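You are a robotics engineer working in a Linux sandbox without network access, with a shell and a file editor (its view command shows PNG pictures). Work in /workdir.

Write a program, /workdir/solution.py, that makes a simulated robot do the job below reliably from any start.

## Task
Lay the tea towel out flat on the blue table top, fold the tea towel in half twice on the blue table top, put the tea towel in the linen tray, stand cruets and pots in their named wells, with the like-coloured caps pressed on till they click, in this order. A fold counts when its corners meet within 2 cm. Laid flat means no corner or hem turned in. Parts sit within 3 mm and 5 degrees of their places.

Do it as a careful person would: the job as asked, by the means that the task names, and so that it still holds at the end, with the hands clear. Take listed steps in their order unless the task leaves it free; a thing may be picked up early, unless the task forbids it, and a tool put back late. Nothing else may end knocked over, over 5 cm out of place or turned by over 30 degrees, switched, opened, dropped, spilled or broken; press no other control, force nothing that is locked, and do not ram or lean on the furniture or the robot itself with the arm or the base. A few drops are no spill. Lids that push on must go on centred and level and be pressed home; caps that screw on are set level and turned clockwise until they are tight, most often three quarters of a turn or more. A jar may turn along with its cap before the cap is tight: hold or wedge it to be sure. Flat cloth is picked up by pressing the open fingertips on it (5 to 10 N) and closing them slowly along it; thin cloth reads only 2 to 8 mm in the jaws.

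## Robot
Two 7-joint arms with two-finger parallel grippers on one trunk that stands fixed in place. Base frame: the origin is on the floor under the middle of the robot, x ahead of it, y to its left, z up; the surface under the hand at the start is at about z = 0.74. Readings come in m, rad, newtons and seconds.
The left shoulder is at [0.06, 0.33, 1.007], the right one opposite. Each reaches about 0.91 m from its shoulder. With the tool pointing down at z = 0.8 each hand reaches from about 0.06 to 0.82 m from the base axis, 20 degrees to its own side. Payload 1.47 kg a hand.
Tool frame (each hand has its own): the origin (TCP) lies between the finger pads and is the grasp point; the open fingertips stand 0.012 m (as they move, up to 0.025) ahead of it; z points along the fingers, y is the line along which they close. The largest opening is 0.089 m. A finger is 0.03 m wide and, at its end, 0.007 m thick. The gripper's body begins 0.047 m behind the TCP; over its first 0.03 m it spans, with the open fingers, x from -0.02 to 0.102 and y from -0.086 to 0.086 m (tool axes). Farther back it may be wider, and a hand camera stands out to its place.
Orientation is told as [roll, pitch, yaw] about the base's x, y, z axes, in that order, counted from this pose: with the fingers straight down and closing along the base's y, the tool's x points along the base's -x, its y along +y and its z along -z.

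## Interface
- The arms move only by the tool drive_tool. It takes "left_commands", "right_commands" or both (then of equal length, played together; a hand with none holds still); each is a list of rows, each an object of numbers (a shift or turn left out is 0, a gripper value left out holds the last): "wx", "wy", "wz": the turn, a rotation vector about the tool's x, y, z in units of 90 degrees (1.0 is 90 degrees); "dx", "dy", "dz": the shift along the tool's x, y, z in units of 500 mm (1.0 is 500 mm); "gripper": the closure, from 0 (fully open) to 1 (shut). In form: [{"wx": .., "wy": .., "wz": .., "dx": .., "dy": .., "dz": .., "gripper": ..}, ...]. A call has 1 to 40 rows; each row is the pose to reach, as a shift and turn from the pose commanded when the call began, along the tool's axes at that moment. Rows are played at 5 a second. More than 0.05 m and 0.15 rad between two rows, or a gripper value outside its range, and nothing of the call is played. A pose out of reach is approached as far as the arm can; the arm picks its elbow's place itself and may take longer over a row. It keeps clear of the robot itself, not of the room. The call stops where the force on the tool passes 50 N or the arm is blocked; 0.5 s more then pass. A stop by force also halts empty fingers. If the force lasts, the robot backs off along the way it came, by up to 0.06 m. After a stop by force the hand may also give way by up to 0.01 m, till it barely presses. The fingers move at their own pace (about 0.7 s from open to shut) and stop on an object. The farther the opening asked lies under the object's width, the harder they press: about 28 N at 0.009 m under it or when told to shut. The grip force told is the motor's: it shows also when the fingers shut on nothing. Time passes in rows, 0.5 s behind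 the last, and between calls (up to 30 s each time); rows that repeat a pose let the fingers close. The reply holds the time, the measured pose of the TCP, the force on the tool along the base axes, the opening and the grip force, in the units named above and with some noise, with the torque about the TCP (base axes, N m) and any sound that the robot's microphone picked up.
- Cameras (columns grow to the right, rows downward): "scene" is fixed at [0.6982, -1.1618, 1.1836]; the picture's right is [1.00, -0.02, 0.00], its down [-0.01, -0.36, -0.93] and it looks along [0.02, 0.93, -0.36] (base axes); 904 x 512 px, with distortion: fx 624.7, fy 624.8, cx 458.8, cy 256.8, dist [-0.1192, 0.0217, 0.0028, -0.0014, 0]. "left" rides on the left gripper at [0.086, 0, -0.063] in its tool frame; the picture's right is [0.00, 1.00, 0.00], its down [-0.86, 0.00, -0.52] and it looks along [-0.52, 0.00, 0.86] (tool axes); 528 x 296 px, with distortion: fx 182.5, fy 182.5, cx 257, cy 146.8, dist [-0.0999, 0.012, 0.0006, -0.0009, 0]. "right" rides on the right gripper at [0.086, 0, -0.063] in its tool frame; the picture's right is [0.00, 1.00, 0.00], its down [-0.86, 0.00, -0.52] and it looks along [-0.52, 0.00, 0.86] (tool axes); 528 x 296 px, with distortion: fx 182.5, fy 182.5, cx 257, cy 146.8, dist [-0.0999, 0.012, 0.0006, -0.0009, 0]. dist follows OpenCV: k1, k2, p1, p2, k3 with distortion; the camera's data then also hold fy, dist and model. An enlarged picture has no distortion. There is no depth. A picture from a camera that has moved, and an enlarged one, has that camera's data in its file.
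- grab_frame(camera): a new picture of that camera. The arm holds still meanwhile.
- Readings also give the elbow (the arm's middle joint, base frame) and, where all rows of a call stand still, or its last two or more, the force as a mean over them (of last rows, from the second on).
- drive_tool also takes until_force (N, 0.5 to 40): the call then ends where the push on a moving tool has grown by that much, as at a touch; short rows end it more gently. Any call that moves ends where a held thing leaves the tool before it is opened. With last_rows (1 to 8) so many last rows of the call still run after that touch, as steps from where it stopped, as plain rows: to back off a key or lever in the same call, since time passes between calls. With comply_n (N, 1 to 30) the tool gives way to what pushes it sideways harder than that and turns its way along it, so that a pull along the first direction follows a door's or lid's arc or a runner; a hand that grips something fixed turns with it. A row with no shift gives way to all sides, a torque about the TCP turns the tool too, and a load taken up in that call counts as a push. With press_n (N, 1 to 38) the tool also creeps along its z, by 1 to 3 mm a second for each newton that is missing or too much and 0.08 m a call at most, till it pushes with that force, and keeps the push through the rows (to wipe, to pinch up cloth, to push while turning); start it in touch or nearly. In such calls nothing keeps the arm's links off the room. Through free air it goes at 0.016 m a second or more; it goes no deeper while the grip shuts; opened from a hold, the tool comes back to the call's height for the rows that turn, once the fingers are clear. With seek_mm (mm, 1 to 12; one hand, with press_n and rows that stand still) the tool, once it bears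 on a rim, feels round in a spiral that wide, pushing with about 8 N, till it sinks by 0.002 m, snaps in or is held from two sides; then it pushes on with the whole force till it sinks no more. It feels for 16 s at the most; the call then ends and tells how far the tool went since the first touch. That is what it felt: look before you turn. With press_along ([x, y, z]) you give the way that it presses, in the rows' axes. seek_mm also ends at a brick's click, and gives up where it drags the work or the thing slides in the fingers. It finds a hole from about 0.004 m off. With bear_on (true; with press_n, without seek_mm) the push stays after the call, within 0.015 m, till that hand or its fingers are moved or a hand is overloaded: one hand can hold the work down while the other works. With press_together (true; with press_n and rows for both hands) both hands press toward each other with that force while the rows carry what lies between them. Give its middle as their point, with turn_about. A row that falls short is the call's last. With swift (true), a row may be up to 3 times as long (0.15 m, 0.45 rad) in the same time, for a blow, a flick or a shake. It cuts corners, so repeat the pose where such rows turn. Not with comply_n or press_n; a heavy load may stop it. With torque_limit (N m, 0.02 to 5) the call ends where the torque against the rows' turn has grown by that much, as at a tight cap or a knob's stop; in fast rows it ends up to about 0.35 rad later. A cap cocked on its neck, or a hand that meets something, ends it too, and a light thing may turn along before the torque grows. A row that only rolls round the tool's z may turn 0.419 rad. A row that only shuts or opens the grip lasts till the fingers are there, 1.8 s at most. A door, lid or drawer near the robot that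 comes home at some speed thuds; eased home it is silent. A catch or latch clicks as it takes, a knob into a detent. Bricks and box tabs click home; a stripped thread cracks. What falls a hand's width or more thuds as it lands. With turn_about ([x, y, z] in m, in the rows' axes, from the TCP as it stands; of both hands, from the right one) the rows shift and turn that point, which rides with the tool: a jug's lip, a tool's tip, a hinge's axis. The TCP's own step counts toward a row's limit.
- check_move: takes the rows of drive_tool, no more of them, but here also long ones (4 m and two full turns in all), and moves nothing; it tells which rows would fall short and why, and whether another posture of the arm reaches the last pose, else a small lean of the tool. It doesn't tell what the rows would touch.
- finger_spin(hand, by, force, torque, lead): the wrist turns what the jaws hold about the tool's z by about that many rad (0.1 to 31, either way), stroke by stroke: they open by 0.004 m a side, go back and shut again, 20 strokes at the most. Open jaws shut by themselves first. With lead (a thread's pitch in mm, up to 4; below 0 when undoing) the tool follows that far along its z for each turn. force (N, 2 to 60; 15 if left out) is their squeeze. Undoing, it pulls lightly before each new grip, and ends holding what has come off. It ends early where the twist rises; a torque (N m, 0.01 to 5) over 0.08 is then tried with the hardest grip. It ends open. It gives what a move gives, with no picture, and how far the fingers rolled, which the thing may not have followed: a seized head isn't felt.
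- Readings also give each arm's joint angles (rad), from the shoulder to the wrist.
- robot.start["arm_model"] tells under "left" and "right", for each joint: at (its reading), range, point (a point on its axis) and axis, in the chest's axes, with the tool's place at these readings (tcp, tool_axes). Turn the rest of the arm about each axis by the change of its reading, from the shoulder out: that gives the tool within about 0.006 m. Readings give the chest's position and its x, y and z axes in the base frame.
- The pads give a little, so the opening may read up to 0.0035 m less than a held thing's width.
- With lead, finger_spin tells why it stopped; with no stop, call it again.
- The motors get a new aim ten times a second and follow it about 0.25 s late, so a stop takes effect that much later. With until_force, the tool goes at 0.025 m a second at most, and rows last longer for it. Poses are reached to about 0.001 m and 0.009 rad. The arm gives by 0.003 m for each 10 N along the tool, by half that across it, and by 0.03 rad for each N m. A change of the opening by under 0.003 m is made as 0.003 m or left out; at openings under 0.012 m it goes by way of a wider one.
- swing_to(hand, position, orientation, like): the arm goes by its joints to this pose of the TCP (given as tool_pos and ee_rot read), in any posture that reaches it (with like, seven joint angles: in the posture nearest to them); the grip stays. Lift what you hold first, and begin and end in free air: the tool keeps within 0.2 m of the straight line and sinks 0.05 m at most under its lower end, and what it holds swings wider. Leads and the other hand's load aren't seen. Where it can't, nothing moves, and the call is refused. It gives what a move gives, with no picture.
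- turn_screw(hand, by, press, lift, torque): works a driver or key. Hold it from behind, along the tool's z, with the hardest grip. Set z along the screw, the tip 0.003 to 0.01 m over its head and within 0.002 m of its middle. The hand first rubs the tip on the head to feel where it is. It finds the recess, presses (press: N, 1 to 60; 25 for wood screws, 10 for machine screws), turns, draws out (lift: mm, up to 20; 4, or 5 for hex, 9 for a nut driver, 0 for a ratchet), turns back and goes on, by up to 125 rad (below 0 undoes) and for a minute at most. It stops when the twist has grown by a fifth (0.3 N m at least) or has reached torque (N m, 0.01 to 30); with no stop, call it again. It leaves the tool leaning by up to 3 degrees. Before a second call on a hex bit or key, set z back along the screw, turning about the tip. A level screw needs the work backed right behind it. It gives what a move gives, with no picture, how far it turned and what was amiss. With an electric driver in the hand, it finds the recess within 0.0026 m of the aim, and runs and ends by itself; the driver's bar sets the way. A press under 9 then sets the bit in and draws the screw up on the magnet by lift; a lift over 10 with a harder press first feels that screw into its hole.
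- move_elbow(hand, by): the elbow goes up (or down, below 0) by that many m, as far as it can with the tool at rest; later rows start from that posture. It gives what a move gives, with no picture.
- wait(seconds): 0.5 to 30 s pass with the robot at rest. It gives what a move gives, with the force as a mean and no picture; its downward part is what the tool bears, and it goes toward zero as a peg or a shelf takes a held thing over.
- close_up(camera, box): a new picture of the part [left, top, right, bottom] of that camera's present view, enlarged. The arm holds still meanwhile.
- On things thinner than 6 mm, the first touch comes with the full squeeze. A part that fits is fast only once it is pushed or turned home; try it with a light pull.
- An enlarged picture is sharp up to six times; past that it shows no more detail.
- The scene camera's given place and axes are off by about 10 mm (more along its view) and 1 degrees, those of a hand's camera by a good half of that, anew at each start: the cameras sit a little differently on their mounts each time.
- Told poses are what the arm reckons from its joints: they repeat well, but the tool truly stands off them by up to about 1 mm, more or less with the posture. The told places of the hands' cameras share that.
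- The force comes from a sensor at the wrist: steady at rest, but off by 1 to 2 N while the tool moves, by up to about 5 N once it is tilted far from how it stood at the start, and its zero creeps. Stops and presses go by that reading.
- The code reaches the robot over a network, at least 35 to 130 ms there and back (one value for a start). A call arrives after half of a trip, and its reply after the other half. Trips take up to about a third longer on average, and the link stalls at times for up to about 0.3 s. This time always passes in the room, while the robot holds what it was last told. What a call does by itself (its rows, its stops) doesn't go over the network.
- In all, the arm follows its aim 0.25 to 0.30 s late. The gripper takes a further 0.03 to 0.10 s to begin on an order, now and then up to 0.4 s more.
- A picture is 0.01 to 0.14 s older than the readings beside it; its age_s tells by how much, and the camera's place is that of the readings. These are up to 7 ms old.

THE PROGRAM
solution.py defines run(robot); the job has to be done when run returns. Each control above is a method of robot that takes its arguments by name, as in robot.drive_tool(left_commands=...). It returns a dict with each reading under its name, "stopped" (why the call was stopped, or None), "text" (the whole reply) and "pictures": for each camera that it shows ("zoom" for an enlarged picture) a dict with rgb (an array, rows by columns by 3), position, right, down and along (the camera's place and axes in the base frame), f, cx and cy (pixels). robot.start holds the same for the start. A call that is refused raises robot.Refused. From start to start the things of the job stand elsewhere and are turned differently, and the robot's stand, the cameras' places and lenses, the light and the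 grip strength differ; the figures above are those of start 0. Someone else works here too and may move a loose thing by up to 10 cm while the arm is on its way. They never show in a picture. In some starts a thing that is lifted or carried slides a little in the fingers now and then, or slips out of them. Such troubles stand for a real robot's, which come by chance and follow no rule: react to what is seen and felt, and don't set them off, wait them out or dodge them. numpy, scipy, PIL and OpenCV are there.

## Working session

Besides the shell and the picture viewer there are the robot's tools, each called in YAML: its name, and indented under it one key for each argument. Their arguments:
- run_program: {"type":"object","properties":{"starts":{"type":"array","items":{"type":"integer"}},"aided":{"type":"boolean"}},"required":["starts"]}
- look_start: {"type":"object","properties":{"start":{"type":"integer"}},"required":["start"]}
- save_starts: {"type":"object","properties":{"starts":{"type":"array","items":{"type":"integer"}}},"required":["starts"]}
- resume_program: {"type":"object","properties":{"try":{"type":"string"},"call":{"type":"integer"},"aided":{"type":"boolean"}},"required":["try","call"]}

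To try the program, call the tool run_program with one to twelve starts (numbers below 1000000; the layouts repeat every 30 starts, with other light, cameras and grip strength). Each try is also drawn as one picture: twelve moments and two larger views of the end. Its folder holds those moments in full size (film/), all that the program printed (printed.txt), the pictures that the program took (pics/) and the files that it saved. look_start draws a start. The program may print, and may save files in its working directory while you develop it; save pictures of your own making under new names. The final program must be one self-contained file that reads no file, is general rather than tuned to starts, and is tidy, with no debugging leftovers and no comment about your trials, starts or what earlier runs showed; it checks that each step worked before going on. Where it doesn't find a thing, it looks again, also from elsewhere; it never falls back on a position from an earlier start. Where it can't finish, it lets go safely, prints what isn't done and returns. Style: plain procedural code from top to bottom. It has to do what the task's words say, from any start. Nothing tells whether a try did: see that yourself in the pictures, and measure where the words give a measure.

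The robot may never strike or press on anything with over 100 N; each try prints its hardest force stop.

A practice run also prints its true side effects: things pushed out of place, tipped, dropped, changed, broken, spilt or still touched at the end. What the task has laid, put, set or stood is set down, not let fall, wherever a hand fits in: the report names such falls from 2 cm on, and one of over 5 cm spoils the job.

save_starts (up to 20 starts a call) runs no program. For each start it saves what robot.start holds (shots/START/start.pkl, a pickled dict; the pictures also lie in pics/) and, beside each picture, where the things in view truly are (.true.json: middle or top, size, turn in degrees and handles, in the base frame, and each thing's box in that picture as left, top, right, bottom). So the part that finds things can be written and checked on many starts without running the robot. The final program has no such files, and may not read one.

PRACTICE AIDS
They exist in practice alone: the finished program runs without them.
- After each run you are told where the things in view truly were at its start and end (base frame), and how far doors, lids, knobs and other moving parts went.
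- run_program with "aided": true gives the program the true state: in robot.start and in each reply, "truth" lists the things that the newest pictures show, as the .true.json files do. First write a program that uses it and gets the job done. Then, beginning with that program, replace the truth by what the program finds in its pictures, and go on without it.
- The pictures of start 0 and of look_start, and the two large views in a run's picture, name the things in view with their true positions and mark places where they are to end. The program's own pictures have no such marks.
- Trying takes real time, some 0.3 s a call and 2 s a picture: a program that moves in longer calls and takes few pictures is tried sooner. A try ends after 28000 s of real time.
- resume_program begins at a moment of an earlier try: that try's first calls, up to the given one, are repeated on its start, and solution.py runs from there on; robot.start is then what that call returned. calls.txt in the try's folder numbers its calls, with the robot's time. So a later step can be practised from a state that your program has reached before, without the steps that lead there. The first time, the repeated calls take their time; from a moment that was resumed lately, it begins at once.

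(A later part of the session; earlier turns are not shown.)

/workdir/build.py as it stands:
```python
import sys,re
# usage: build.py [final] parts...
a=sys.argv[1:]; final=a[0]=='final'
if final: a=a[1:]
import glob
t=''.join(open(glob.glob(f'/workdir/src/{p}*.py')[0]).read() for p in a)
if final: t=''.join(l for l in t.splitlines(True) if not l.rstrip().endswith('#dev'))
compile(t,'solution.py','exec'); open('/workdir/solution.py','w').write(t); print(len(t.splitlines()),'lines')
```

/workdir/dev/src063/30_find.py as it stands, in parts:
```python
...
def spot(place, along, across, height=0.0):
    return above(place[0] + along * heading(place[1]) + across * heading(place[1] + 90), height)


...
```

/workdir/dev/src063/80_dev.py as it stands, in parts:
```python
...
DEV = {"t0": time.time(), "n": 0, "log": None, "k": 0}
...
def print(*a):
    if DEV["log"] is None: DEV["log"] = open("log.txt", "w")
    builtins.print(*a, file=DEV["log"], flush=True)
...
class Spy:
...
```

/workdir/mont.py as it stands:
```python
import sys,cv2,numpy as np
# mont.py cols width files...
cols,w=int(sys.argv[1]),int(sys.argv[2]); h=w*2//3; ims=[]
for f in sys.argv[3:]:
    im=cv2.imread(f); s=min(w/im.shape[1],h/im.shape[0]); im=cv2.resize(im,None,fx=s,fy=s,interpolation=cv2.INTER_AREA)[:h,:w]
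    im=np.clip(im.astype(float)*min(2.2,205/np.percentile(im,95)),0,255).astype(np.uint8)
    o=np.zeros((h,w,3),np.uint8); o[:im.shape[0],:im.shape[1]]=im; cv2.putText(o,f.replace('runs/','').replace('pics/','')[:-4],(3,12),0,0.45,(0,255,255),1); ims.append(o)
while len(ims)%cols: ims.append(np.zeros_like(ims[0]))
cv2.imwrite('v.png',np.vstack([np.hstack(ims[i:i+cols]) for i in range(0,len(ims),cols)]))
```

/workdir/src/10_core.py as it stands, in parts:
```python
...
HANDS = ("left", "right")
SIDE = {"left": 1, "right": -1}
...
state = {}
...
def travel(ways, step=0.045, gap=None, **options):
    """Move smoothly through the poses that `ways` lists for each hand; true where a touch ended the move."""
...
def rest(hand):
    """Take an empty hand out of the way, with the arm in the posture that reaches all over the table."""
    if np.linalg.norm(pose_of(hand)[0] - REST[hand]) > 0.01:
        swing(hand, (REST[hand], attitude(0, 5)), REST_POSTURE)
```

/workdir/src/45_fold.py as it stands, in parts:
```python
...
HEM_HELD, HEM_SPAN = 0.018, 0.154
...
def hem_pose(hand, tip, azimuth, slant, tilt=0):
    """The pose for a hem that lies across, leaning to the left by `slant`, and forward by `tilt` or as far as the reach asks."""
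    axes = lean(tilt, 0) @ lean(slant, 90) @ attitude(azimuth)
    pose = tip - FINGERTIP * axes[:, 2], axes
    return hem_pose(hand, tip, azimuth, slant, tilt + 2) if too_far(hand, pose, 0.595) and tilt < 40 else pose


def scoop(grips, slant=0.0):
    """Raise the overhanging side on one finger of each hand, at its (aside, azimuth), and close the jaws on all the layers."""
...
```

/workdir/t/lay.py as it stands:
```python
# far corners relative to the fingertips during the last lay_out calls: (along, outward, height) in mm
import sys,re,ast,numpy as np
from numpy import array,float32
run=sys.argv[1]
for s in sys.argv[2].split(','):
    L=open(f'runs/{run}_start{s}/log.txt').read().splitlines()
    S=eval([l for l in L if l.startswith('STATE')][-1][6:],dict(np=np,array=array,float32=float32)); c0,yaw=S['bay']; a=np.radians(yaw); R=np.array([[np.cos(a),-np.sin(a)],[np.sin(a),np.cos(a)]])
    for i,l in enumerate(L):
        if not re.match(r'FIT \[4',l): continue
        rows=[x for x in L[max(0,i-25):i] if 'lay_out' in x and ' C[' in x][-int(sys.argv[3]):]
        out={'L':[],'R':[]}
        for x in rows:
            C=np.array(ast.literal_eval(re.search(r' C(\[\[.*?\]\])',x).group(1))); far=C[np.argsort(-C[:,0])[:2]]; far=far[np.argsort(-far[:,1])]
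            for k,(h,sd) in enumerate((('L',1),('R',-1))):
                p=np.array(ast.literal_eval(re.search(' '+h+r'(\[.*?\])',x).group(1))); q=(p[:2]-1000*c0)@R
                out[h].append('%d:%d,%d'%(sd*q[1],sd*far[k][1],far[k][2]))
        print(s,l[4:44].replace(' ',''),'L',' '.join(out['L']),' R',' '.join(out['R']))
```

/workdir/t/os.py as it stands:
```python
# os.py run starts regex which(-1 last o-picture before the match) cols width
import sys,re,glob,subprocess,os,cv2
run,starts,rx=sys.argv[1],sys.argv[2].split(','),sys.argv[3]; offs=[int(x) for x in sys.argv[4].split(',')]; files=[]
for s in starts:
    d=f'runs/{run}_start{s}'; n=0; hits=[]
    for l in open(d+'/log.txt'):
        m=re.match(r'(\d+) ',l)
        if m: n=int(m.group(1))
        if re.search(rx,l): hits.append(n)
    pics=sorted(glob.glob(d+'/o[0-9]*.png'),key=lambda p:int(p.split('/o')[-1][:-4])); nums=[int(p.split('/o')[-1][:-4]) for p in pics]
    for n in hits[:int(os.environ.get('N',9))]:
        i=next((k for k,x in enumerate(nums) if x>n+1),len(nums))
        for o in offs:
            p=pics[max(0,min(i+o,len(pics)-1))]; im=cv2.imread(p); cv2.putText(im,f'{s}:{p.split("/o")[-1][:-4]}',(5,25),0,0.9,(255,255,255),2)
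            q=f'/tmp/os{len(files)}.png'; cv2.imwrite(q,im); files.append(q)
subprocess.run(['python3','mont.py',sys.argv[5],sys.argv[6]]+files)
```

```bash
cd /workdir; for s in 5 18 12; do echo == $s; grep -E "CASE|TROUBLE|STOP|SPLIT|!!|set_gap<scoop|swing<put" runs/064_start$s/log.txt | sed 's/ F\[[^]]*\] g[^ ]*//g; s/approached as far as the arm can//' | cut -c1-330 | head -40; done
```

```text
== 5
CASE 0
7 set_gap<scoop t24/45 L[234,78,782] E[-17,291,1292] J[6,-19,63,169,-1,12,160] R[234,-78,782] E[-26,-288,1289] J[4,-20,67,169,6,13,156]
CASE -0.03
16 scoop<fold_by_hem t51/85 L[246,59,751] E[-168,205,1153] J[-17,-58,103,157,86,38,101] R[245,-94,761] E[20,-274,1297] J[-9,-13,69,169,-27,10,177] !!right hand out of reach,: row 7 (row 7: the arm would meet the robot's body; short by 0.01 m and 0.0 rad)
TROUBLE the right hand did not get where it was sent
CASE 0.03
23 scoop<fold_by_hem t72/114 L[246,94,762] E[20,276,1297] J[-8,-13,67,169,-27,10,177] R[247,-61,752] E[-189,-209,1117] J[-15,-66,102,158,89,45,100] !!left hand out of reach,: row 7 (row 7: the arm would meet the robot's body; short by 0.011 m and 0.0 rad)
TROUBLE the left hand did not get where it was sent
CASE tray 0.003
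31 set_gap<scoop t94/156 L[234,-15,782] E[20,239,1288] J[-36,-14,107,152,-11,19,-8]
33 swing<put_in_tray t101/167 L[364,272,1056] E[-62,307,1278] J[-6,-34,12,133,7,81,117]
CASE tray -0.01
41 set_gap<scoop t124/210 L[234,-28,782] E[19,229,1284] J[-41,-15,113,149,-9,20,-8]
43 swing<put_in_tray t131/219 L[364,272,1056] E[-61,306,1278] J[-6,-34,12,133,7,81,117]
CASE tray 0.015
51 set_gap<scoop t154/259 L[235,-4,782] E[42,253,1294] J[-37,-9,105,153,-24,19,1]
53 swing<put_in_tray t160/270 L[365,272,1055] E[-59,306,1279] J[-6,-34,12,132,7,81,117]
== 18
CASE -0.012
7 set_gap<scoop t24/39 L[285,77,781] E[-34,235,1273] J[-22,-25,91,163,37,13,124] R[284,-78,781] E[-34,-237,1274] J[-21,-25,90,163,36,13,125]
CASE -0.037
18 set_gap<scoop t56/93 L[286,53,782] E[-56,215,1255] J[-26,-31,98,158,55,17,111] R[285,-100,782] E[-201,-188,1027] J[-19,-85,93,159,88,67,94]
19 lead<fold_by_hem t57/95 L[311,53,808] E[-39,217,1264] J[-28,-29,87,153,48,29,107] R[292,-100,789] E[-189,-169,1036] J[-23,-84,90,157,85,69,91] !!right hand out of reach,: row 2 (row 2: the arm would meet the robot's body; short by 0.026 m and 0.087 rad)
TROUBLE the left hand did not get where it was sent
CASE -0.06
28 set_gap<scoop t83/135 L[284,31,781] E[-36,214,1264] J[-31,-27,103,156,53,12,114] R[284,-124,782] E[-10,-276,1291] J[-6,-19,63,169,-1,14,149]
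CASE -0.09
39 set_gap<scoop t114/200 L[284,2,781] E[-9,210,1271] J[-39,-23,111,154,49,8,116] R[285,-152,782] E[-10,-289,1293] J[1,-20,52,171,-12,16,155]
CASE 0.04
48 scoop<fold_by_hem t139/252 L[305,106,783] E[-160,185,1146] J[-22,-61,97,160,79,37,98] R[297,-50,765] E[-22,-198,1261] J[-40,-27,110,156,54,11,110] STOP stopped in row 8 (left hand): the force on the tool passed its limit at 76 N (the readings
TROUBLE stopped in row 8 (left hand): the force on the tool passed its limit at 76 N (the readings are from after the stop); the commanded pose is now the measured one
== 12
CASE -0.037
7 set_gap<scoop t22/37 L[335,54,782] E[23,215,1279] J[-47,-19,106,156,29,8,122] R[334,-102,781] E[-3,-214,1274] J[-38,-24,95,160,34,13,117]
CASE -0.06
18 set_gap<scoop t53/88 L[334,32,782] E[22,204,1274] J[-52,-21,113,153,38,8,116] R[335,-124,782] E[-13,-213,1271] J[-36,-25,92,162,34,14,116]
CASE -0.09
29 set_gap<scoop t86/133 L[334,3,781] E[51,209,1279] J[-65,-17,125,151,27,3,125] R[335,-152,781] E[-100,-158,1190] J[-34,-50,95,159,68,33,91]
CASE -0.12
39 scoop<fold_by_hem t117/194 L[340,-27,783] E[64,201,1275] J[-75,-17,136,147,28,2,125] R[344,-180,784] E[-133,-127,1109] J[-36,-69,94,159,77,49,83] !!right hand out of reach,: row 23 (row 23: the arm would meet the robot's body; short by 0.005 m and 0.0 rad)
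40 set_gap<scoop t118/195 L[340,-27,783] E[64,201,1275] J[-75,-17,136,147,28,2,125] R[344,-180,784] E[-133,-127,1109] J[-36,-69,94,159,77,49,83]
```

```bash
cd /workdir; python3 - <<'EOF'
open("src/94_probe.py","w").write('''

def run(robot):
    state.update(robot=Spy(robot), reading=robot.start, mount={hand: np.zeros(6) for hand in HANDS}, things={}, heap=[], wells=None, done=[], taken=None)
    DEV["joints"] = 1
    g = globals(); g["check_holds"] = lambda *a: 0; g["peek"] = lambda *a: 0
    P2 = [0.1, -0.33, 1.1, 2.9, 0, 0.22, 2.7]; P3 = [-0.3, -0.2, 1.3, 2.8, -0.3, 0.25, 2.8]
    A = (0, -0.013, -0.025, -0.038, -0.063, -0.09); B = (0, -0.025, -0.05, -0.078, -0.108)
    front, like, gain, ms = {6: (.281, P2, 100, A), 8: (.281, P3, 100, A), 21: (.281, P2, 200, A), 2: (.331, P2, 100, B), 4: (.331, P3, 100, B),
                       5: (.231, P2, 200, (0, -0.008, -0.018, -0.035)), 0: (.381, P2, 100, (0, -0.05, -0.1))}[DEV["id"]]
    g["SCOOP_POSTURE"] = like
    state["table"] = (np.array([front, -.5]), np.array([front + .7, .5]))
    for middle in ms:
        print("CASE", middle)
        try:
            rest("right"); rest("left")
            scoop({hand: (middle + SIDE[hand] * HEM_SPAN / 2, 90 * SIDE[hand]) for hand in HANDS}, gain * middle)
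            travel({hand: [hem_pose(hand, spot((np.array([front, middle]), 0), along, SIDE[hand] * HEM_SPAN / 2, height), 90 * SIDE[hand], gain * middle)
                       for along, height in [(0.07, 0.083), (0.14, 0.13), (0.21, 0.13), (0.28, 0.13)]] for hand in HANDS}, step=0.025)
        except (Trouble, robot.Refused) as e:
            print("TROUBLE", e)
''')
EOF
python3 build.py 10 20 30 35 40 45 50 80 94
```

```text
2008 lines
```

run_program:
  starts: [6,8,21,2,4,5,0]
  aided: true

```text
start 6: the program ran to its end; ended at 175 s after 58 calls; force stops 0; side effects: none; picture: runs/065_start6/film.png
truly, at the start (base frame, m): tea towel middle [0.475, 0.108, 0.761], its own corners [[0.591, 0.144, 0.741], [0.503, 0.161, 0.741], [0.373, -0.015, 0.747], [0.403, 0.034, 0.749]], 19% lying open; blue table top top [0.63, 0.1, 0.74], turned 90.0 degrees; linen tray top [0.504, 0.431, 0.745], turned 171.0 degrees; wooden cruet stand middle [0.742, -0.231, 0.752], turned 2.0 degrees; oil cruet middle [0.434, -0.136, 0.791], turned 47.0 degrees; vinegar cruet middle [0.588, -0.104, 0.791], turned -161.0 degrees; salt pot middle [0.386, -0.317, 0.77], turned 1.0 degrees; pepper pot middle [0.402, -0.404, 0.77], turned -29.0 degrees; green cruet cap middle [0.338, -0.265, 0.75], turned -163.0 degrees; purple cruet cap middle [0.586, -0.298, 0.75], turned 115.0 degrees; silver trough middle [0.4, -0.603, 0.748], turned -90.0 degrees; silver trough middle [0.4, -0.669, 0.748], turned -90.0 degrees; red thumb nut middle [0.42, -0.54, 0.748], turned 90.0 degrees; silver trough middle [0.4, -0.735, 0.748], turned -90.0 degrees; red thumb nut middle [0.51, -0.54, 0.748], turned 90.0 degrees; linen tray middle [0.504, 0.431, 0.765], turned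 171.0 degrees
truly, at the end (base frame, m): tea towel middle [0.477, 0.107, 0.76], its own corners [[0.591, 0.144, 0.741], [0.503, 0.161, 0.741], [0.388, -0.02, 0.744], [0.41, 0.025, 0.748]], 19% lying open; blue table top top [0.63, 0.1, 0.74], turned 90.0 degrees; linen tray top [0.504, 0.431, 0.745], turned 171.0 degrees; wooden cruet stand middle [0.742, -0.231, 0.752], turned 2.0 degrees; oil cruet middle [0.434, -0.136, 0.791], turned 47.0 degrees; vinegar cruet middle [0.588, -0.104, 0.791], turned -161.0 degrees; salt pot middle [0.386, -0.317, 0.77], turned 1.0 degrees; pepper pot middle [0.402, -0.404, 0.77], turned -29.0 degrees; green cruet cap middle [0.338, -0.265, 0.75], turned -163.0 degrees; purple cruet cap middle [0.586, -0.298, 0.75], turned 115.0 degrees; red thumb nut middle [0.51, -0.54, 0.748], turned 90.0 degrees; red thumb nut middle [0.42, -0.54, 0.748], turned 90.0 degrees

start 8: the program ran to its end; ended at 175 s after 58 calls; force stops 0; side effects: none; picture: runs/065_start8/film.png
truly, at the start (base frame, m): tea towel middle [0.497, 0.132, 0.762], its own corners [[0.614, 0.165, 0.743], [0.523, 0.195, 0.741], [0.409, 0.01, 0.746], [0.452, 0.121, 0.768]], 20% lying open; blue table top top [0.63, 0.1, 0.74], turned 90.0 degrees; linen tray top [0.471, 0.424, 0.745], turned -178.0 degrees; wooden cruet stand middle [0.759, -0.173, 0.752], turned 89.0 degrees; oil cruet middle [0.636, -0.116, 0.791], turned -167.0 degrees; vinegar cruet middle [0.4, -0.195, 0.791], turned 37.0 degrees; salt pot middle [0.449, -0.091, 0.77], turned 109.0 degrees; pepper pot middle [0.315, -0.258, 0.77], turned -142.0 degrees; green cruet cap middle [0.677, -0.311, 0.75], turned -151.0 degrees; purple cruet cap middle [0.369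, -0.371, 0.75], turned -51.0 degrees; red thumb nut middle [0.42, -0.54, 0.748], turned 90.0 degrees; linen tray middle [0.471, 0.424, 0.765], turned -178.0 degrees
truly, at the end (base frame, m): tea towel middle [0.497, 0.132, 0.762], its own corners [[0.614, 0.165, 0.743], [0.523, 0.195, 0.741], [0.406, 0.01, 0.744], [0.452, 0.121, 0.766]], 20% lying open; blue table top top [0.63, 0.1, 0.74], turned 90.0 degrees; linen tray top [0.471, 0.424, 0.745], turned -178.0 degrees; wooden cruet stand middle [0.759, -0.173, 0.752], turned 89.0 degrees; oil cruet middle [0.636, -0.116, 0.791], turned -167.0 degrees; vinegar cruet middle [0.4, -0.195, 0.791], turned 37.0 degrees; salt pot middle [0.449, -0.091, 0.77], turned 109.0 degrees; pepper pot middle [0.315, -0.258, 0.77], turned -142.0 degrees; green cruet cap middle [0.677, -0.311, 0.75], turned -151.0 degrees; purple cruet cap middle [0.369, -0.371, 0.75], turned -51.0 degrees; red thumb nut middle [0.51, -0.54, 0.748], turned 90.0 degrees; red thumb nut middle [0.42, -0.54, 0.748], turned 90.0 degrees

start 21: the program ran to its end; ended at 175 s after 58 calls; force stops 0; side effects: none; picture: runs/065_start21/film.png
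truly, at the start (base frame, m): tea towel middle [0.455, 0.072, 0.759], its own corners [[0.586, 0.038, 0.743], [0.511, 0.107, 0.741], [0.305, 0.014, 0.744], [0.415, 0.072, 0.763]], 21% lying open; blue table top top [0.63, 0.1, 0.74], turned 90.0 degrees; linen tray top [0.6, 0.485, 0.745], turned -179.0 degrees; wooden cruet stand middle [0.702, -0.251, 0.752], turned -154.0 degrees; oil cruet middle [0.546, -0.331, 0.791], turned -75.0 degrees; vinegar cruet middle [0.489, -0.047, 0.791], turned -66.0 degrees; salt pot middle [0.426, -0.166, 0.77], turned -129.0 degrees; pepper pot middle [0.395, -0.406, 0.77], turned 90.0 degrees; green cruet cap middle [0.41, -0.078, 0.75], turned 101.0 degrees; purple cruet cap middle [0.418, -0.288, 0.75], turned 23.0 degrees; red thumb nut middle [0.42, -0.54, 0.748], turned 90.0 degrees; red thumb nut middle [0.51, -0.54, 0.748], turned 90.0 degrees; linen tray middle [0.6, 0.485, 0.765], turned -179.0 degrees
truly, at the end (base frame, m): tea towel middle [0.418, 0.172, 0.755], its own corners [[0.55, 0.214, 0.741], [0.445, 0.249, 0.741], [0.381, -0.045, 0.748], [0.384, 0.046, 0.741]], 25% lying open; blue table top top [0.63, 0.1, 0.74], turned 90.0 degrees; linen tray top [0.6, 0.485, 0.745], turned -179.0 degrees; wooden cruet stand middle [0.702, -0.251, 0.752], turned -154.0 degrees; oil cruet middle [0.546, -0.331, 0.791], turned -75.0 degrees; vinegar cruet middle [0.489, -0.047, 0.791], turned -66.0 degrees; salt pot middle [0.426, -0.166, 0.77], turned -129.0 degrees; pepper pot middle [0.395, -0.406, 0.77], turned 90.0 degrees; green cruet cap middle [0.41, -0.078, 0.75], turned 101.0 degrees; purple cruet cap middle [0.418, -0.288, 0.75], turned 23.0 degrees; red thumb nut middle [0.51, -0.54, 0.748], turned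 90.0 degrees; red thumb nut middle [0.42, -0.54, 0.748], turned 90.0 degrees

start 2: the program ran to its end; ended at 151 s after 48 calls; force stops 0; side effects: none; picture: runs/065_start2/film.png
truly, at the start (base frame, m): tea towel middle [0.581, -0.034, 0.762], its own corners [[0.698, -0.042, 0.741], [0.631, 0.011, 0.741], [0.455, -0.114, 0.741], [0.541, -0.016, 0.796]], 19% lying open; blue table top top [0.68, 0.0, 0.74], turned 90.0 degrees; linen tray top [0.63, 0.384, 0.745], turned 176.0 degrees; wooden cruet stand middle [0.738, -0.421, 0.752], turned 144.0 degrees; oil cruet middle [0.618, -0.153, 0.791], turned -157.0 degrees; vinegar cruet middle [0.442, -0.494, 0.791], turned 171.0 degrees; salt pot middle [0.415, -0.425, 0.77], turned 157.0 degrees; pepper pot middle [0.45, -0.314, 0.77], turned -113.0 degrees; green cruet cap middle [0.458, -0.241, 0.75], turned -139.0 degrees; purple cruet cap middle [0.523, -0.406, 0.75], turned 154.0 degrees; red thumb nut middle [0.47, -0.64, 0.748], turned 90.0 degrees; red thumb nut middle [0.56, -0.64, 0.748], turned 90.0 degrees; silver trough middle [0.45, -0.703, 0.748], turned -90.0 degrees; linen tray middle [0.63, 0.384, 0.765], turned 176.0 degrees
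truly, at the end (base frame, m): tea towel middle [0.581, -0.034, 0.762], its own corners [[0.698, -0.042, 0.741], [0.631, 0.011, 0.741], [0.455, -0.114, 0.741], [0.541, -0.016, 0.796]], 19% lying open; blue table top top [0.68, 0.0, 0.74], turned 90.0 degrees; linen tray top [0.63, 0.384, 0.745], turned 176.0 degrees; wooden cruet stand middle [0.738, -0.421, 0.752], turned 144.0 degrees; oil cruet middle [0.618, -0.153, 0.791], turned -157.0 degrees; vinegar cruet middle [0.442, -0.494, 0.791], turned 171.0 degrees; salt pot middle [0.415, -0.425, 0.77], turned 157.0 degrees; pepper pot middle [0.45, -0.314, 0.77], turned -113.0 degrees; green cruet cap middle [0.458, -0.241, 0.75], turned -139.0 degrees; purple cruet cap middle [0.523, -0.406, 0.75], turned 154.0 degrees; linen tray middle [0.63, 0.384, 0.765], turned 176.0 degrees

start 4: the program ran to its end; ended at 150 s after 48 calls; force stops 0; side effects: none; picture: runs/065_start4/film.png
truly, at the start (base frame, m): tea towel middle [0.581, -0.077, 0.76], its own corners [[0.7, -0.074, 0.743], [0.62, -0.029, 0.741], [0.474, -0.183, 0.749], [0.532, -0.075, 0.779]], 20% lying open; blue table top top [0.68, -0.05, 0.74], turned 90.0 degrees; linen tray top [0.518, 0.336, 0.745], turned 176.0 degrees; wooden cruet stand middle [0.682, -0.293, 0.752], turned 78.0 degrees; oil cruet middle [0.489, -0.485, 0.791], turned 133.0 degrees; vinegar cruet middle [0.389, -0.595, 0.791], turned 31.0 degrees; salt pot middle [0.625, -0.457, 0.77], turned 13.0 degrees; pepper pot middle [0.471, -0.286, 0.77], turned -93.0 degrees; green cruet cap middle [0.414, -0.479, 0.75], turned -149.0 degrees; purple cruet cap middle [0.531, -0.345, 0.75], turned 52.0 degrees; red thumb nut middle [0.47, -0.69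, 0.748], turned 90.0 degrees; red thumb nut middle [0.56, -0.69, 0.748], turned 90.0 degrees; silver trough middle [0.45, -0.753, 0.748], turned -90.0 degrees; linen tray middle [0.518, 0.336, 0.765], turned 176.0 degrees
truly, at the end (base frame, m): tea towel middle [0.581, -0.077, 0.76], its own corners [[0.7, -0.074, 0.743], [0.62, -0.029, 0.741], [0.474, -0.183, 0.749], [0.532, -0.075, 0.779]], 20% lying open; blue table top top [0.68, -0.05, 0.74], turned 90.0 degrees; linen tray top [0.518, 0.336, 0.745], turned 176.0 degrees; wooden cruet stand middle [0.682, -0.293, 0.752], turned 78.0 degrees; oil cruet middle [0.489, -0.485, 0.791], turned 133.0 degrees; vinegar cruet middle [0.389, -0.595, 0.791], turned 31.0 degrees; salt pot middle [0.625, -0.457, 0.77], turned 13.0 degrees; pepper pot middle [0.471, -0.286, 0.77], turned -93.0 degrees; green cruet cap middle [0.414, -0.479, 0.75], turned -149.0 degrees; purple cruet cap middle [0.531, -0.345, 0.75], turned 52.0 degrees; linen tray middle [0.518, 0.336, 0.765], turned 176.0 degrees

start 5: the program ran to its end; ended at 121 s after 38 calls; force stops 0; side effects: none; picture: runs/065_start5/film.png
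truly, at the start (base frame, m): tea towel middle [0.383, -0.003, 0.76], its own corners [[0.509, 0.019, 0.742], [0.419, 0.047, 0.741], [0.277, -0.126, 0.745], [0.336, -0.026, 0.758]], 20% lying open; blue table top top [0.58, 0.05, 0.74], turned 90.0 degrees; linen tray top [0.564, 0.334, 0.745], turned -156.0 degrees; wooden cruet stand middle [0.679, -0.36, 0.752], turned 118.0 degrees; oil cruet middle [0.326, -0.401, 0.791], turned 71.0 degrees; vinegar cruet middle [0.297, -0.152, 0.791], turned 153.0 degrees; salt pot middle [0.468, -0.351, 0.77], turned -114.0 degrees; pepper pot middle [0.517, -0.095, 0.77], turned -41.0 degrees; green cruet cap middle [0.491, -0.227, 0.75], turned 52.0 degrees; purple cruet cap middle [0.343, -0.222, 0.75], turned 53.0 degrees; linen tray middle [0.564, 0.334, 0.765], turned -156.0 degrees
truly, at the end (base frame, m): tea towel middle [0.385, -0.003, 0.76], its own corners [[0.509, 0.02, 0.742], [0.419, 0.047, 0.741], [0.293, -0.127, 0.749], [0.35, -0.029, 0.758]], 21% lying open; blue table top top [0.58, 0.05, 0.74], turned 90.0 degrees; linen tray top [0.564, 0.334, 0.745], turned -156.0 degrees; wooden cruet stand middle [0.679, -0.36, 0.752], turned 118.0 degrees; oil cruet middle [0.326, -0.401, 0.791], turned 71.0 degrees; vinegar cruet middle [0.297, -0.152, 0.791], turned 153.0 degrees; salt pot middle [0.468, -0.351, 0.77], turned -114.0 degrees; pepper pot middle [0.517, -0.095, 0.77], turned -41.0 degrees; green cruet cap middle [0.491, -0.227, 0.75], turned 52.0 degrees; purple cruet cap middle [0.343, -0.222, 0.75], turned 53.0 degrees; linen tray middle [0.564, 0.334, 0.765], turned -156.0 degrees

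start 0: the program ran to its end; ended at 87 s after 28 calls; force stops 0; side effects: none; picture: runs/065_start0/film.png
truly, at the start (base frame, m): tea towel middle [0.587, -0.026, 0.761], its own corners [[0.717, -0.022, 0.742], [0.633, 0.023, 0.741], [0.48, -0.128, 0.743], [0.536, -0.037, 0.765]], 20% lying open; blue table top top [0.73, -0.05, 0.74], turned 90.0 degrees; linen tray top [0.635, 0.284, 0.745], turned -169.0 degrees; wooden cruet stand middle [0.7, -0.28, 0.752], turned -64.0 degrees; oil cruet middle [0.447, -0.491, 0.791], turned -36.0 degrees; vinegar cruet middle [0.532, -0.456, 0.791], turned 26.0 degrees; salt pot middle [0.447, -0.415, 0.77], turned 53.0 degrees; pepper pot middle [0.502, -0.56, 0.77], turned 71.0 degrees; green cruet cap middle [0.485, -0.32, 0.75], turned 74.0 degrees; purple cruet cap middle [0.532, -0.201, 0.75], turned -57.0 degrees; linen tray middle [0.635, 0.284, 0.765], turned -169.0 degrees; red thumb nut middle [0.52, -0.69, 0.748], turned 90.0 degrees; red thumb nut middle [0.61, -0.69, 0.748], turned 90.0 degrees
truly, at the end (base frame, m): tea towel middle [0.587, -0.026, 0.76], its own corners [[0.717, -0.022, 0.742], [0.633, 0.023, 0.741], [0.496, -0.124, 0.751], [0.545, -0.042, 0.768]], 20% lying open; blue table top top [0.73, -0.05, 0.74], turned 90.0 degrees; linen tray top [0.635, 0.284, 0.745], turned -169.0 degrees; wooden cruet stand middle [0.7, -0.28, 0.752], turned -64.0 degrees; oil cruet middle [0.447, -0.491, 0.791], turned -36.0 degrees; vinegar cruet middle [0.532, -0.456, 0.791], turned 26.0 degrees; salt pot middle [0.447, -0.415, 0.77], turned 53.0 degrees; pepper pot middle [0.502, -0.56, 0.77], turned 71.0 degrees; green cruet cap middle [0.485, -0.32, 0.75], turned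 74.0 degrees; purple cruet cap middle [0.532, -0.201, 0.75], turned -57.0 degrees; linen tray middle [0.635, 0.284, 0.765], turned -169.0 degrees
```

```bash
cd /workdir; for s in 6 8 21 2 4 5 0; do echo == $s; grep -E "CASE|TROUBLE|STOP|SPLIT|!!|set_gap<scoop" runs/065_start$s/log.txt | sed 's/ F\[[^]]*\] g[^ ]*//g; s/approached as far as the arm can//; s/[LRE]\[[^]]*\] //g; s/ t[0-9/]*//' | cut -c1-230 | tr '\n' ' ' | sed 's/CASE/\n/g'; echo; done
```

```text
== 6

 0 7 set_gap<scoop J[-16,-15,75,164,-4,10,153] J[-15,-15,74,165,-4,10,153] 
 -0.013 17 set_gap<scoop J[-20,-15,79,164,-3,9,153] J[-13,-17,72,166,-1,11,151] 
 -0.025 27 set_gap<scoop J[-24,-14,84,162,-5,8,155] J[-9,-17,66,167,-4,12,152] 
 -0.038 37 set_gap<scoop J[-30,-13,89,161,-6,7,156] J[-7,-18,64,168,-3,13,150] 
 -0.063 47 set_gap<scoop J[-40,-13,101,159,-1,5,154] J[-4,-20,60,170,-2,15,148] 
 -0.09 57 set_gap<scoop J[-52,-13,115,156,-3,2,156] J[2,-21,50,172,-12,17,153] 
== 8

 0 7 set_gap<scoop J[-16,-16,76,165,-1,10,151] J[-16,-16,76,165,1,10,149] 
 -0.013 17 set_gap<scoop J[-20,-15,79,164,-4,8,154] J[-15,-20,78,166,12,11,142] 
 -0.025 27 set_gap<scoop J[-25,-14,84,162,-4,8,154] J[-14,-21,76,167,14,12,140] 
 -0.038 37 set_gap<scoop J[-29,-13,89,161,-4,7,154] J[-11,-21,72,168,12,13,140] 
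 -0.063 47 set_gap<scoop J[-41,-12,101,159,-6,4,157] J[-3,-20,58,171,-7,15,152] 
 -0.09 57 set_gap<scoop J[-52,-13,115,156,-1,1,154] J[2,-20,49,172,-15,17,156] 
== 21

 0 7 set_gap<scoop J[-16,-15,75,165,-4,10,154] J[-16,-16,76,165,0,10,151] 
 -0.013 17 set_gap<scoop J[-18,-13,76,164,-7,7,155] J[-14,-17,73,165,-3,13,152] 
 -0.025 27 set_gap<scoop J[-23,-13,81,164,-6,4,155] J[-14,-18,73,165,-2,16,152] 
 -0.038 37 set_gap<scoop J[-28,-11,86,164,-6,1,154] J[-13,-20,72,165,-1,18,151] 
 -0.063 47 set_gap<scoop J[-47,-10,105,163,-5,-6,153] J[-13,-22,72,166,-2,23,151] 
 -0.09 57 set_gap<scoop J[-74,-10,131,162,-11,-13,156] J[-16,-24,75,165,-3,27,152] 
== 2

 0 7 set_gap<scoop J[-45,-11,92,159,-16,9,154] J[-45,-11,93,159,-14,9,153] 
 -0.025 17 set_gap<scoop J[-40,-38,103,151,66,23,96] J[-36,-12,82,161,-17,11,154] 
 -0.05 27 set_gap<scoop J[-45,-33,108,149,65,17,97] J[-28,-13,73,163,-16,12,151] 
 -0.078 37 set_gap<scoop J[96,11,-45,151,-20,3,162] J[-26,-16,69,165,-14,13,147] 
 -0.108 47 set_gap<scoop J[92,14,-38,149,-12,1,156] J[-24,-18,65,167,-13,15,146] 
== 4

 0 7 set_gap<scoop J[-44,-12,92,159,-14,9,153] J[-45,-11,92,159,-16,9,155] 
 -0.025 17 set_gap<scoop J[-40,-37,103,151,67,23,95] J[-36,-12,82,161,-16,11,153] 
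 -0.05 27 set_gap<scoop J[-45,-32,108,149,64,17,98] J[-30,-14,74,163,-16,12,152] 
 -0.078 37 set_gap<scoop J[-73,-14,128,152,3,3,143] J[-26,-16,69,165,-16,13,150] 
 -0.108 47 set_gap<scoop J[91,14,-37,149,-12,1,156] J[-25,-19,67,167,-12,14,145] 
== 5

 0 7 set_gap<scoop J[6,-20,65,169,4,14,156] J[5,-19,65,169,4,13,157] 
 -0.008 17 set_gap<scoop J[5,-18,64,169,0,11,159] J[6,-20,63,169,1,15,158] 
 -0.018 27 set_gap<scoop J[3,-17,66,169,1,8,159] J[7,-21,64,169,5,17,155] 
 -0.035 37 set_gap<scoop J[-1,-15,70,169,1,3,158] J[8,-22,63,169,1,21,158] 
== 0

 0 7 set_gap<scoop J[57,6,-20,150,-43,13,169] J[56,6,-19,150,-44,12,170] 
 -0.05 17 set_gap<scoop J[58,10,-17,146,-36,9,166] J[54,3,-20,153,-49,17,170] 
 -0.1 27 set_gap<scoop J[65,15,-19,143,-23,3,159] J[-54,-16,89,159,-13,12,141] 
```

```bash
cd /workdir; awk '/^STAGE fold1/{on=1} /^Beginning/{on=0} on' runs/063_start63/log.txt | sed 's/ F\[[^]]*\]//g' | cut -c1-230; echo; awk '/^STAGE flatten/{n++} n==2' runs/063_start68/log.txt | grep -E "unpinch|lay_out|LOOK|pinch<|set_gap<pinch|CORNER|span" | head -40 | sed 's/ F\[[^]]*\]//g' | cut -c1-200; grep -E "unpinch|lay_out|LOOK" runs/063_start67/log.txt | head -12| sed 's/ F\[[^]]*\]//g' | cut -c1-200; python3 t/os.py 063 68,67,61 '^FIT \[4' -1 4 480
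```

```text
STAGE fold1
CORNER [0.873 0.131] 41 88 3.0 4.6 0.7
CORNER [0.414 0.143] 131 94 1.9 0.9 0.41
CORNER [ 0.859 -0.175] -48 92 6.0 6.6 1.34
CORNER [ 0.403 -0.171] -135 90 3.0 1.6 0.67
168 fly<pinch t305/1005 L[644,104,816] g43.6/0 R[634,-140,814] g43.6/0 C[[464,-157,1],[470,155,1],[6,162,1],[-2,-156,4]] o0.99
169 pinch<fold_by_middle t307/1012 L[643,106,767] g43.6/0 R[634,-141,768] g43.6/0 C[[464,-157,1],[470,155,1],[6,162,1],[-2,-156,4]] o0.99
170 pinch<fold_by_middle t312/1042 L[645,105,766] g2.4/23 R[635,-140,766] g2.4/11 C[[455,-158,1],[460,155,1],[20,157,1],[23,-160,4]] o0.92
TORQUE [([0.06, -0.03, 0.01], array([ 2. , -0.5, -2.1])), ([-0.03, 0.01, 0.0], array([ 1.2,  0.9, -2.1]))]
171 squeeze<pinch t319/1087 L[645,106,766] g2.4/23 R[635,-140,766] g2.4/11 C[[455,-158,1],[460,155,1],[20,157,1],[23,-160,4]] o0.92
172 set_gap<pinch t320/1094 L[645,106,766] g2.4/23 R[635,-140,766] g2.4/10 C[[455,-158,1],[460,155,1],[20,157,1],[23,-160,4]] o0.92
GRIP [0.0024, 0.0024]
173 trail<fold_by_middle t322/1125 L[584,106,1015] g2.4/23 R[574,-138,1017] g2.4/11 C[[171,-141,13],[185,163,28],[177,144,26],[128,-158,47]] o0.07
174 trail<fold_by_middle t325/1158 L[329,102,944] g2.4/22 R[328,-142,944] g2.4/11 C[[-74,-144,-60],[-93,160,-42],[-90,142,-45],[-114,-160,-26]] o0.07
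175 trail<fold_by_middle t329/1206 L[636,102,776] g2.4/23 R[637,-141,778] g2.4/11 C[[-1,-148,4],[15,169,3],[9,143,3],[30,-174,4]] o0.51
176 open_ahead<fold_by_middle t332/1224 L[685,102,777] g59.6/0 R[687,-141,778] g59.6/0 C[[-1,-148,4],[15,169,3],[9,143,3],[29,-174,4]] o0.53
177 rise<open_ahead t334/1230 L[684,103,964] g59.6/0 R[686,-142,964] g59.6/0 C[[-1,-148,4],[15,169,3],[9,143,3],[29,-174,4]] o0.53
178 swing<rest t337/1236 L[419,300,1120] g59.6/0 C[[-1,-148,4],[15,169,3],[9,143,3],[29,-174,4]] o0.53
179 swing<rest t340/1241 R[370,-520,1120] g59.6/0 C[[-1,-148,4],[15,169,3],[9,143,3],[29,-174,4]] o0.53
180 fly<look_down_on t343/1247 R[537,-81,1018] g88.4/0 C[[-1,-148,4],[15,169,3],[9,143,3],[29,-174,4]] o0.53
LOOK [[-1, -148], [15, 169], [9, 143], [29, -174]] 0.53
FRONT 157 0.37949999999999895
FIT [239. 324.] [239. 252. 319. 340.] [ 6. 15.  2.  0.] [-12.  13.]
MATCH [[-30, 26], [6, 26]] max 343

CORNER [0.48  0.169] 116 74 14.1 5.7 3.13
CORNER [0.426 0.12 ] 160 118 39.4 1.6 8.75
CORNER [0.424 0.117] 159 112 40.2 0.9 8.94
CORNER [0.631 0.183] 92 140 9.3 3.7 5.71
186 pinch<pinch_corners t304/1201 L[503,142,768] g50.0/0 C[[331,16,5],[262,17,11],[125,28,1],[176,34,1]] o0.19
187 pinch<pinch_corners t313/1300 L[502,143,770] g9.2/11 C[[326,19,4],[249,22,12],[125,33,1],[184,34,2]] o0.18
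189 set_gap<pinch t316/1325 L[502,143,772] g5.4/16 C[[325,20,4],[248,22,13],[125,33,1],[186,32,2]] o0.18
span 0.30837859687942126 [0.0044, 0.0017]
span 0.5666504986341446 [0.002, 0.0017]
CORNER [0.47  0.207] 173 107 4.9 4.2 2.14
CORNER [0.458 0.022] -175 88 3.7 6.0 0.92
232 pinch<pinch_corners t401/1999 R[489,20,768] g39.4/0 C[[278,-123,19],[140,-70,3],[346,206,11],[156,98,10]] o0.44
233 pinch<pinch_corners t406/2043 R[490,21,767] g2.7/3 C[[264,-117,6],[156,-82,1],[346,206,12],[156,98,10]] o0.42
235 set_gap<pinch t408/2063 R[490,19,767] g2.4/24 C[[264,-117,5],[155,-84,1],[346,206,12],[156,98,10]] o0.42
span 0.4590511332112586 [0.0024, 0.0024]
span 0.49565427048538274 [0.0027, 0.0024]
CORNER [ 0.556 -0.019] -11 99 4.0 3.0 1.04
278 pinch<pinch_corners t493/2648 L[525,-17,767] g39.4/0 C[[254,-116,2],[88,-254,96],[166,145,1],[160,178,1]] o0.41
279 pinch<pinch_corners t497/2667 L[527,-19,766] g2.7/4 C[[241,-129,1],[88,-254,96],[166,145,1],[160,178,1]] o0.41
281 set_gap<pinch t500/2676 L[526,-18,767] g2.4/24 C[[240,-129,1],[88,-254,96],[166,145,1],[160,178,1]] o0.40
282 trail<lay_out t503/2690 L[410,204,1285] g2.4/24 R[405,-8,1284] g2.4/24 C[[120,117,512],[122,-107,506],[107,-109,94],[78,162,128]] o0.14
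283 pull_taut<lay_out t505/2694 L[409,212,1286] g2.4/24 R[405,-17,1284] g2.4/24 STOP stopped in row 1 (left hand): the force on the tool changed by as much as was asked; the c C[[120,126,513],[121,-11
span 0.22613648568697228 [0.0024, 0.0024]
284 trail<lay_out t508/2703 L[223,210,1124] g2.4/25 R[223,-10,1124] g2.4/23 C[[-67,124,352],[-67,-115,344],[-104,-135,-62],[-122,163,-39]] o0.12
285 trail<lay_out t513/2720 L[736,212,802] g2.4/23 R[731,-13,800] g2.4/24 C[[447,125,29],[448,-118,25],[-23,-141,1],[0,158,20]] o0.93
286 unpinch<lay_out t515/2730 L[749,191,769] g2.4/24 R[743,-30,797] g2.4/24 C[[462,105,1],[462,-139,25],[-9,-140,2],[24,157,20]] o0.93
287 unpinch<lay_out t517/2736 R[741,10,773] g2.4/23 C[[462,105,1],[463,-102,6],[-4,-145,1],[24,155,20]] o0.89
289 unpinch<lay_out t522/2752 L[748,235,766] g43.5/0 R[744,-36,768] g43.9/0 C[[461,165,1],[465,-150,2],[-4,-145,1],[24,155,20]] o0.96
291 rise<unpinch t524/2758 L[746,234,964] g43.5/0 R[743,-37,963] g43.5/0 C[[461,161,5],[465,-150,2],[-4,-145,1],[24,155,20]] o0.96
LOOK [[461, 161], [465, -150], [-4, -145], [24, 155]] 0.96
CORNER [0.767 0.262] 49 94 5.5 2.5 1.22
CORNER [0.327 0.262] 131 105 6.5 5.6 1.78
CORNER [ 0.774 -0.048] -41 90 2.2 4.5 0.69
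CORNER [ 0.308 -0.043] -133 94 2.6 3.3 0.58
297 pinch<fold_by_middle t539/2780 L[548,232,768] g43.5/0 R[543,-15,768] g43.9/0 C[[461,161,5],[465,-150,2],[-4,-145,1],[24,155,20]] o0.96
298 pinch<fold_by_middle t543/2801 L[550,232,766] g2.7/4 R[545,-14,766] g2.4/17 C[[464,154,5],[451,-155,1],[15,-146,1],[42,153,20]] o0.92
300 set_gap<pinch t546/2818 L[549,232,766] g2.4/24 R[544,-15,766] g2.4/17 C[[463,154,5],[451,-155,1],[15,-146,1],[42,153,20]] o0.92
LOOK [[10, 155], [10, -160], [9, -161], [26, 138]] 0.5
LOOK [[1, -212], [315, -202], [315, -203], [17, -196]] 0.5
LOOK [[-40, -210], [274, -213], [274, -214], [-24, -195]] 0.5
178 trail<lay_out t311/1378 L[546,108,1282] g2.5/14 R[547,-108,1283] g2.5/28 C[[71,-138,95],[36,120,104],[115,116,504],[127,-106,510]] o0.13
179 pull_taut<lay_out t312/1388 L[545,118,1282] g2.5/14 R[547,-118,1283] g2.5/28 STOP stopped in row 1 (left hand): the force on the tool changed by as much as was asked; the c C[[81,-130,93],[61,134,
180 trail<lay_out t315/1407 L[370,110,1125] g2.5/14 R[370,-112,1125] g2.5/28 C[[-92,-142,-56],[-135,121,-52],[-72,125,347],[-62,-115,343]] o0.11
181 trail<lay_out t320/1454 L[864,114,794] g2.5/14 R[863,-113,792] g2.5/27 C[[-20,-148,1],[34,86,2],[445,123,30],[450,-120,37]] o0.90
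182 unpinch<lay_out t323/1487 L[874,91,770] g2.5/14 R[876,-132,797] g2.5/28 C[[1,-146,1],[65,84,2],[460,105,18],[464,-143,51]] o0.89
183 unpinch<lay_out t325/1505 R[874,-91,771] g2.5/28 C[[7,-151,1],[66,83,2],[461,105,17],[463,-102,31]] o0.86
185 unpinch<lay_out t330/1544 L[873,136,766] g43.5/0 R[873,-135,767] g43.5/0 C[[7,-151,1],[66,83,2],[467,161,3],[472,-155,1]] o0.94
187 rise<unpinch t332/1554 L[874,136,952] g43.5/0 R[873,-136,952] g43.5/0 C[[7,-151,1],[66,83,2],[472,154,7],[476,-149,1]] o0.95
LOOK [[7, -151], [66, 83], [472, 154], [476, -149]] 0.95
265 trail<lay_out t502/2593 L[547,108,1282] g2.5/28 R[550,-109,1283] g2.9/12 C[[45,152,112],[78,-116,93],[127,-110,513],[119,110,504]] o0.14
266 pull_taut<lay_out t503/2600 L[546,116,1281] g2.5/28 R[549,-117,1283] g2.9/12 STOP stopped in row 1 (left hand): the force on the tool changed by as much as was asked; the c C[[41,150,110],[67,-117
267 trail<lay_out t506/2616 L[369,111,1125] g2.5/28 R[368,-111,1124] g2.9/12 C[[-152,147,-37],[-108,-114,-57],[-65,-116,346],[-73,118,341]] o0.12
```

View /workdir/v.png

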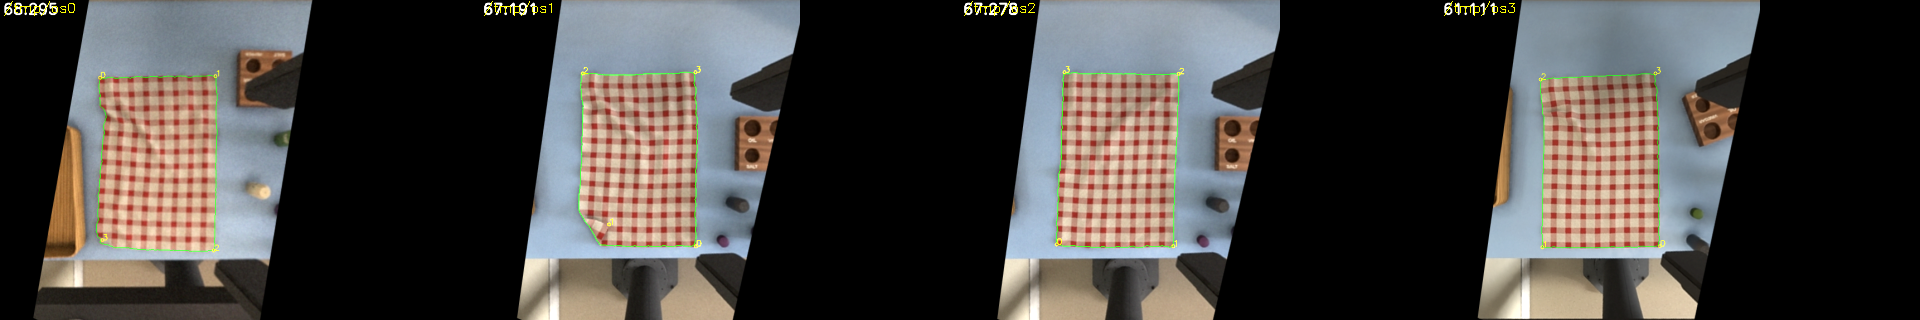

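```bash
cd /workdir && cat t/ld.py; cat t/farc.py; ls runs/*/shots.pkl | sed 's/_start.*//' | uniq -c | tail -8
```

```text
# load the sources as a module without touching solution.py
import glob,types,pickle,sys,numpy as np
sys.path.insert(0,'/workdir')
from lay import truth
def load(*parts):
    m=types.ModuleType('m'); t=''.join(open(glob.glob(f'/workdir/src/{p}*.py')[0]).read() for p in parts)
    m.DEV={}; m.show=lambda *a:0
    open('/tmp/m_src.py','w').write(t); exec(compile(t,'/tmp/m_src.py','exec'),m.__dict__); m.state['mount']={h:np.zeros(6) for h in m.HANDS}; return m
SETS=[('009',s) for s in (0,3,4,5,7,8,10,12,17,24,26,29)]+[('011',s) for s in range(12)]
def shots(r,s): return [dict({'gap':.089},**p) for p in pickle.load(open(f'/workdir/runs/{r}_start{s}/shots.pkl','rb'))]
def mounts():
    return pickle.load(open('/workdir/t/mounts.pkl','rb'))
np.set_printoptions(precision=1,suppress=True,linewidth=200)
import sys,re,glob,cv2,numpy as np
run=sys.argv[1]; rows=[]
for s in sys.argv[2].split(','):
    d=f'runs/{run}_start{s}'; n=0
    pics=sorted(glob.glob(d+'/pics/*_zoom.png'))
    for l in open(d+'/log.txt'):
        m=re.match(r'(\d+) ',l)
        if m: n=int(m.group(1))
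        if re.match(r'FIT \[4',l):
            o=sorted(glob.glob(d+'/o[0-9]*.png'),key=lambda p:abs(int(p.split('/o')[-1][:-4])-n))[0]
            im=cv2.imread(o); g=(im[...,1]==255)&(im[...,0]==0)&(im[...,2]==0); ys,xs=np.nonzero(g); top=ys.min(); cx=int(xs[ys<top+100].mean())
            c=cv2.resize(im[top-15:top+115,cx-125:cx+125],None,fx=2.5,fy=2.5,interpolation=cv2.INTER_CUBIC); cv2.putText(c,f'{s}:{n} '+l[4:45],(5,20),0,0.6,(255,255,255),2); rows.append(c)
k=3
while len(rows)%k: rows.append(rows[0]*0)
cv2.imwrite('v.png',np.vstack([np.hstack(rows[i:i+k]) for i in range(0,len(rows),k)]))
      1 runs/048
      1 runs/052
      1 runs/053
      1 runs/054
      1 runs/055
     12 runs/056
     12 runs/057
     12 runs/063
```

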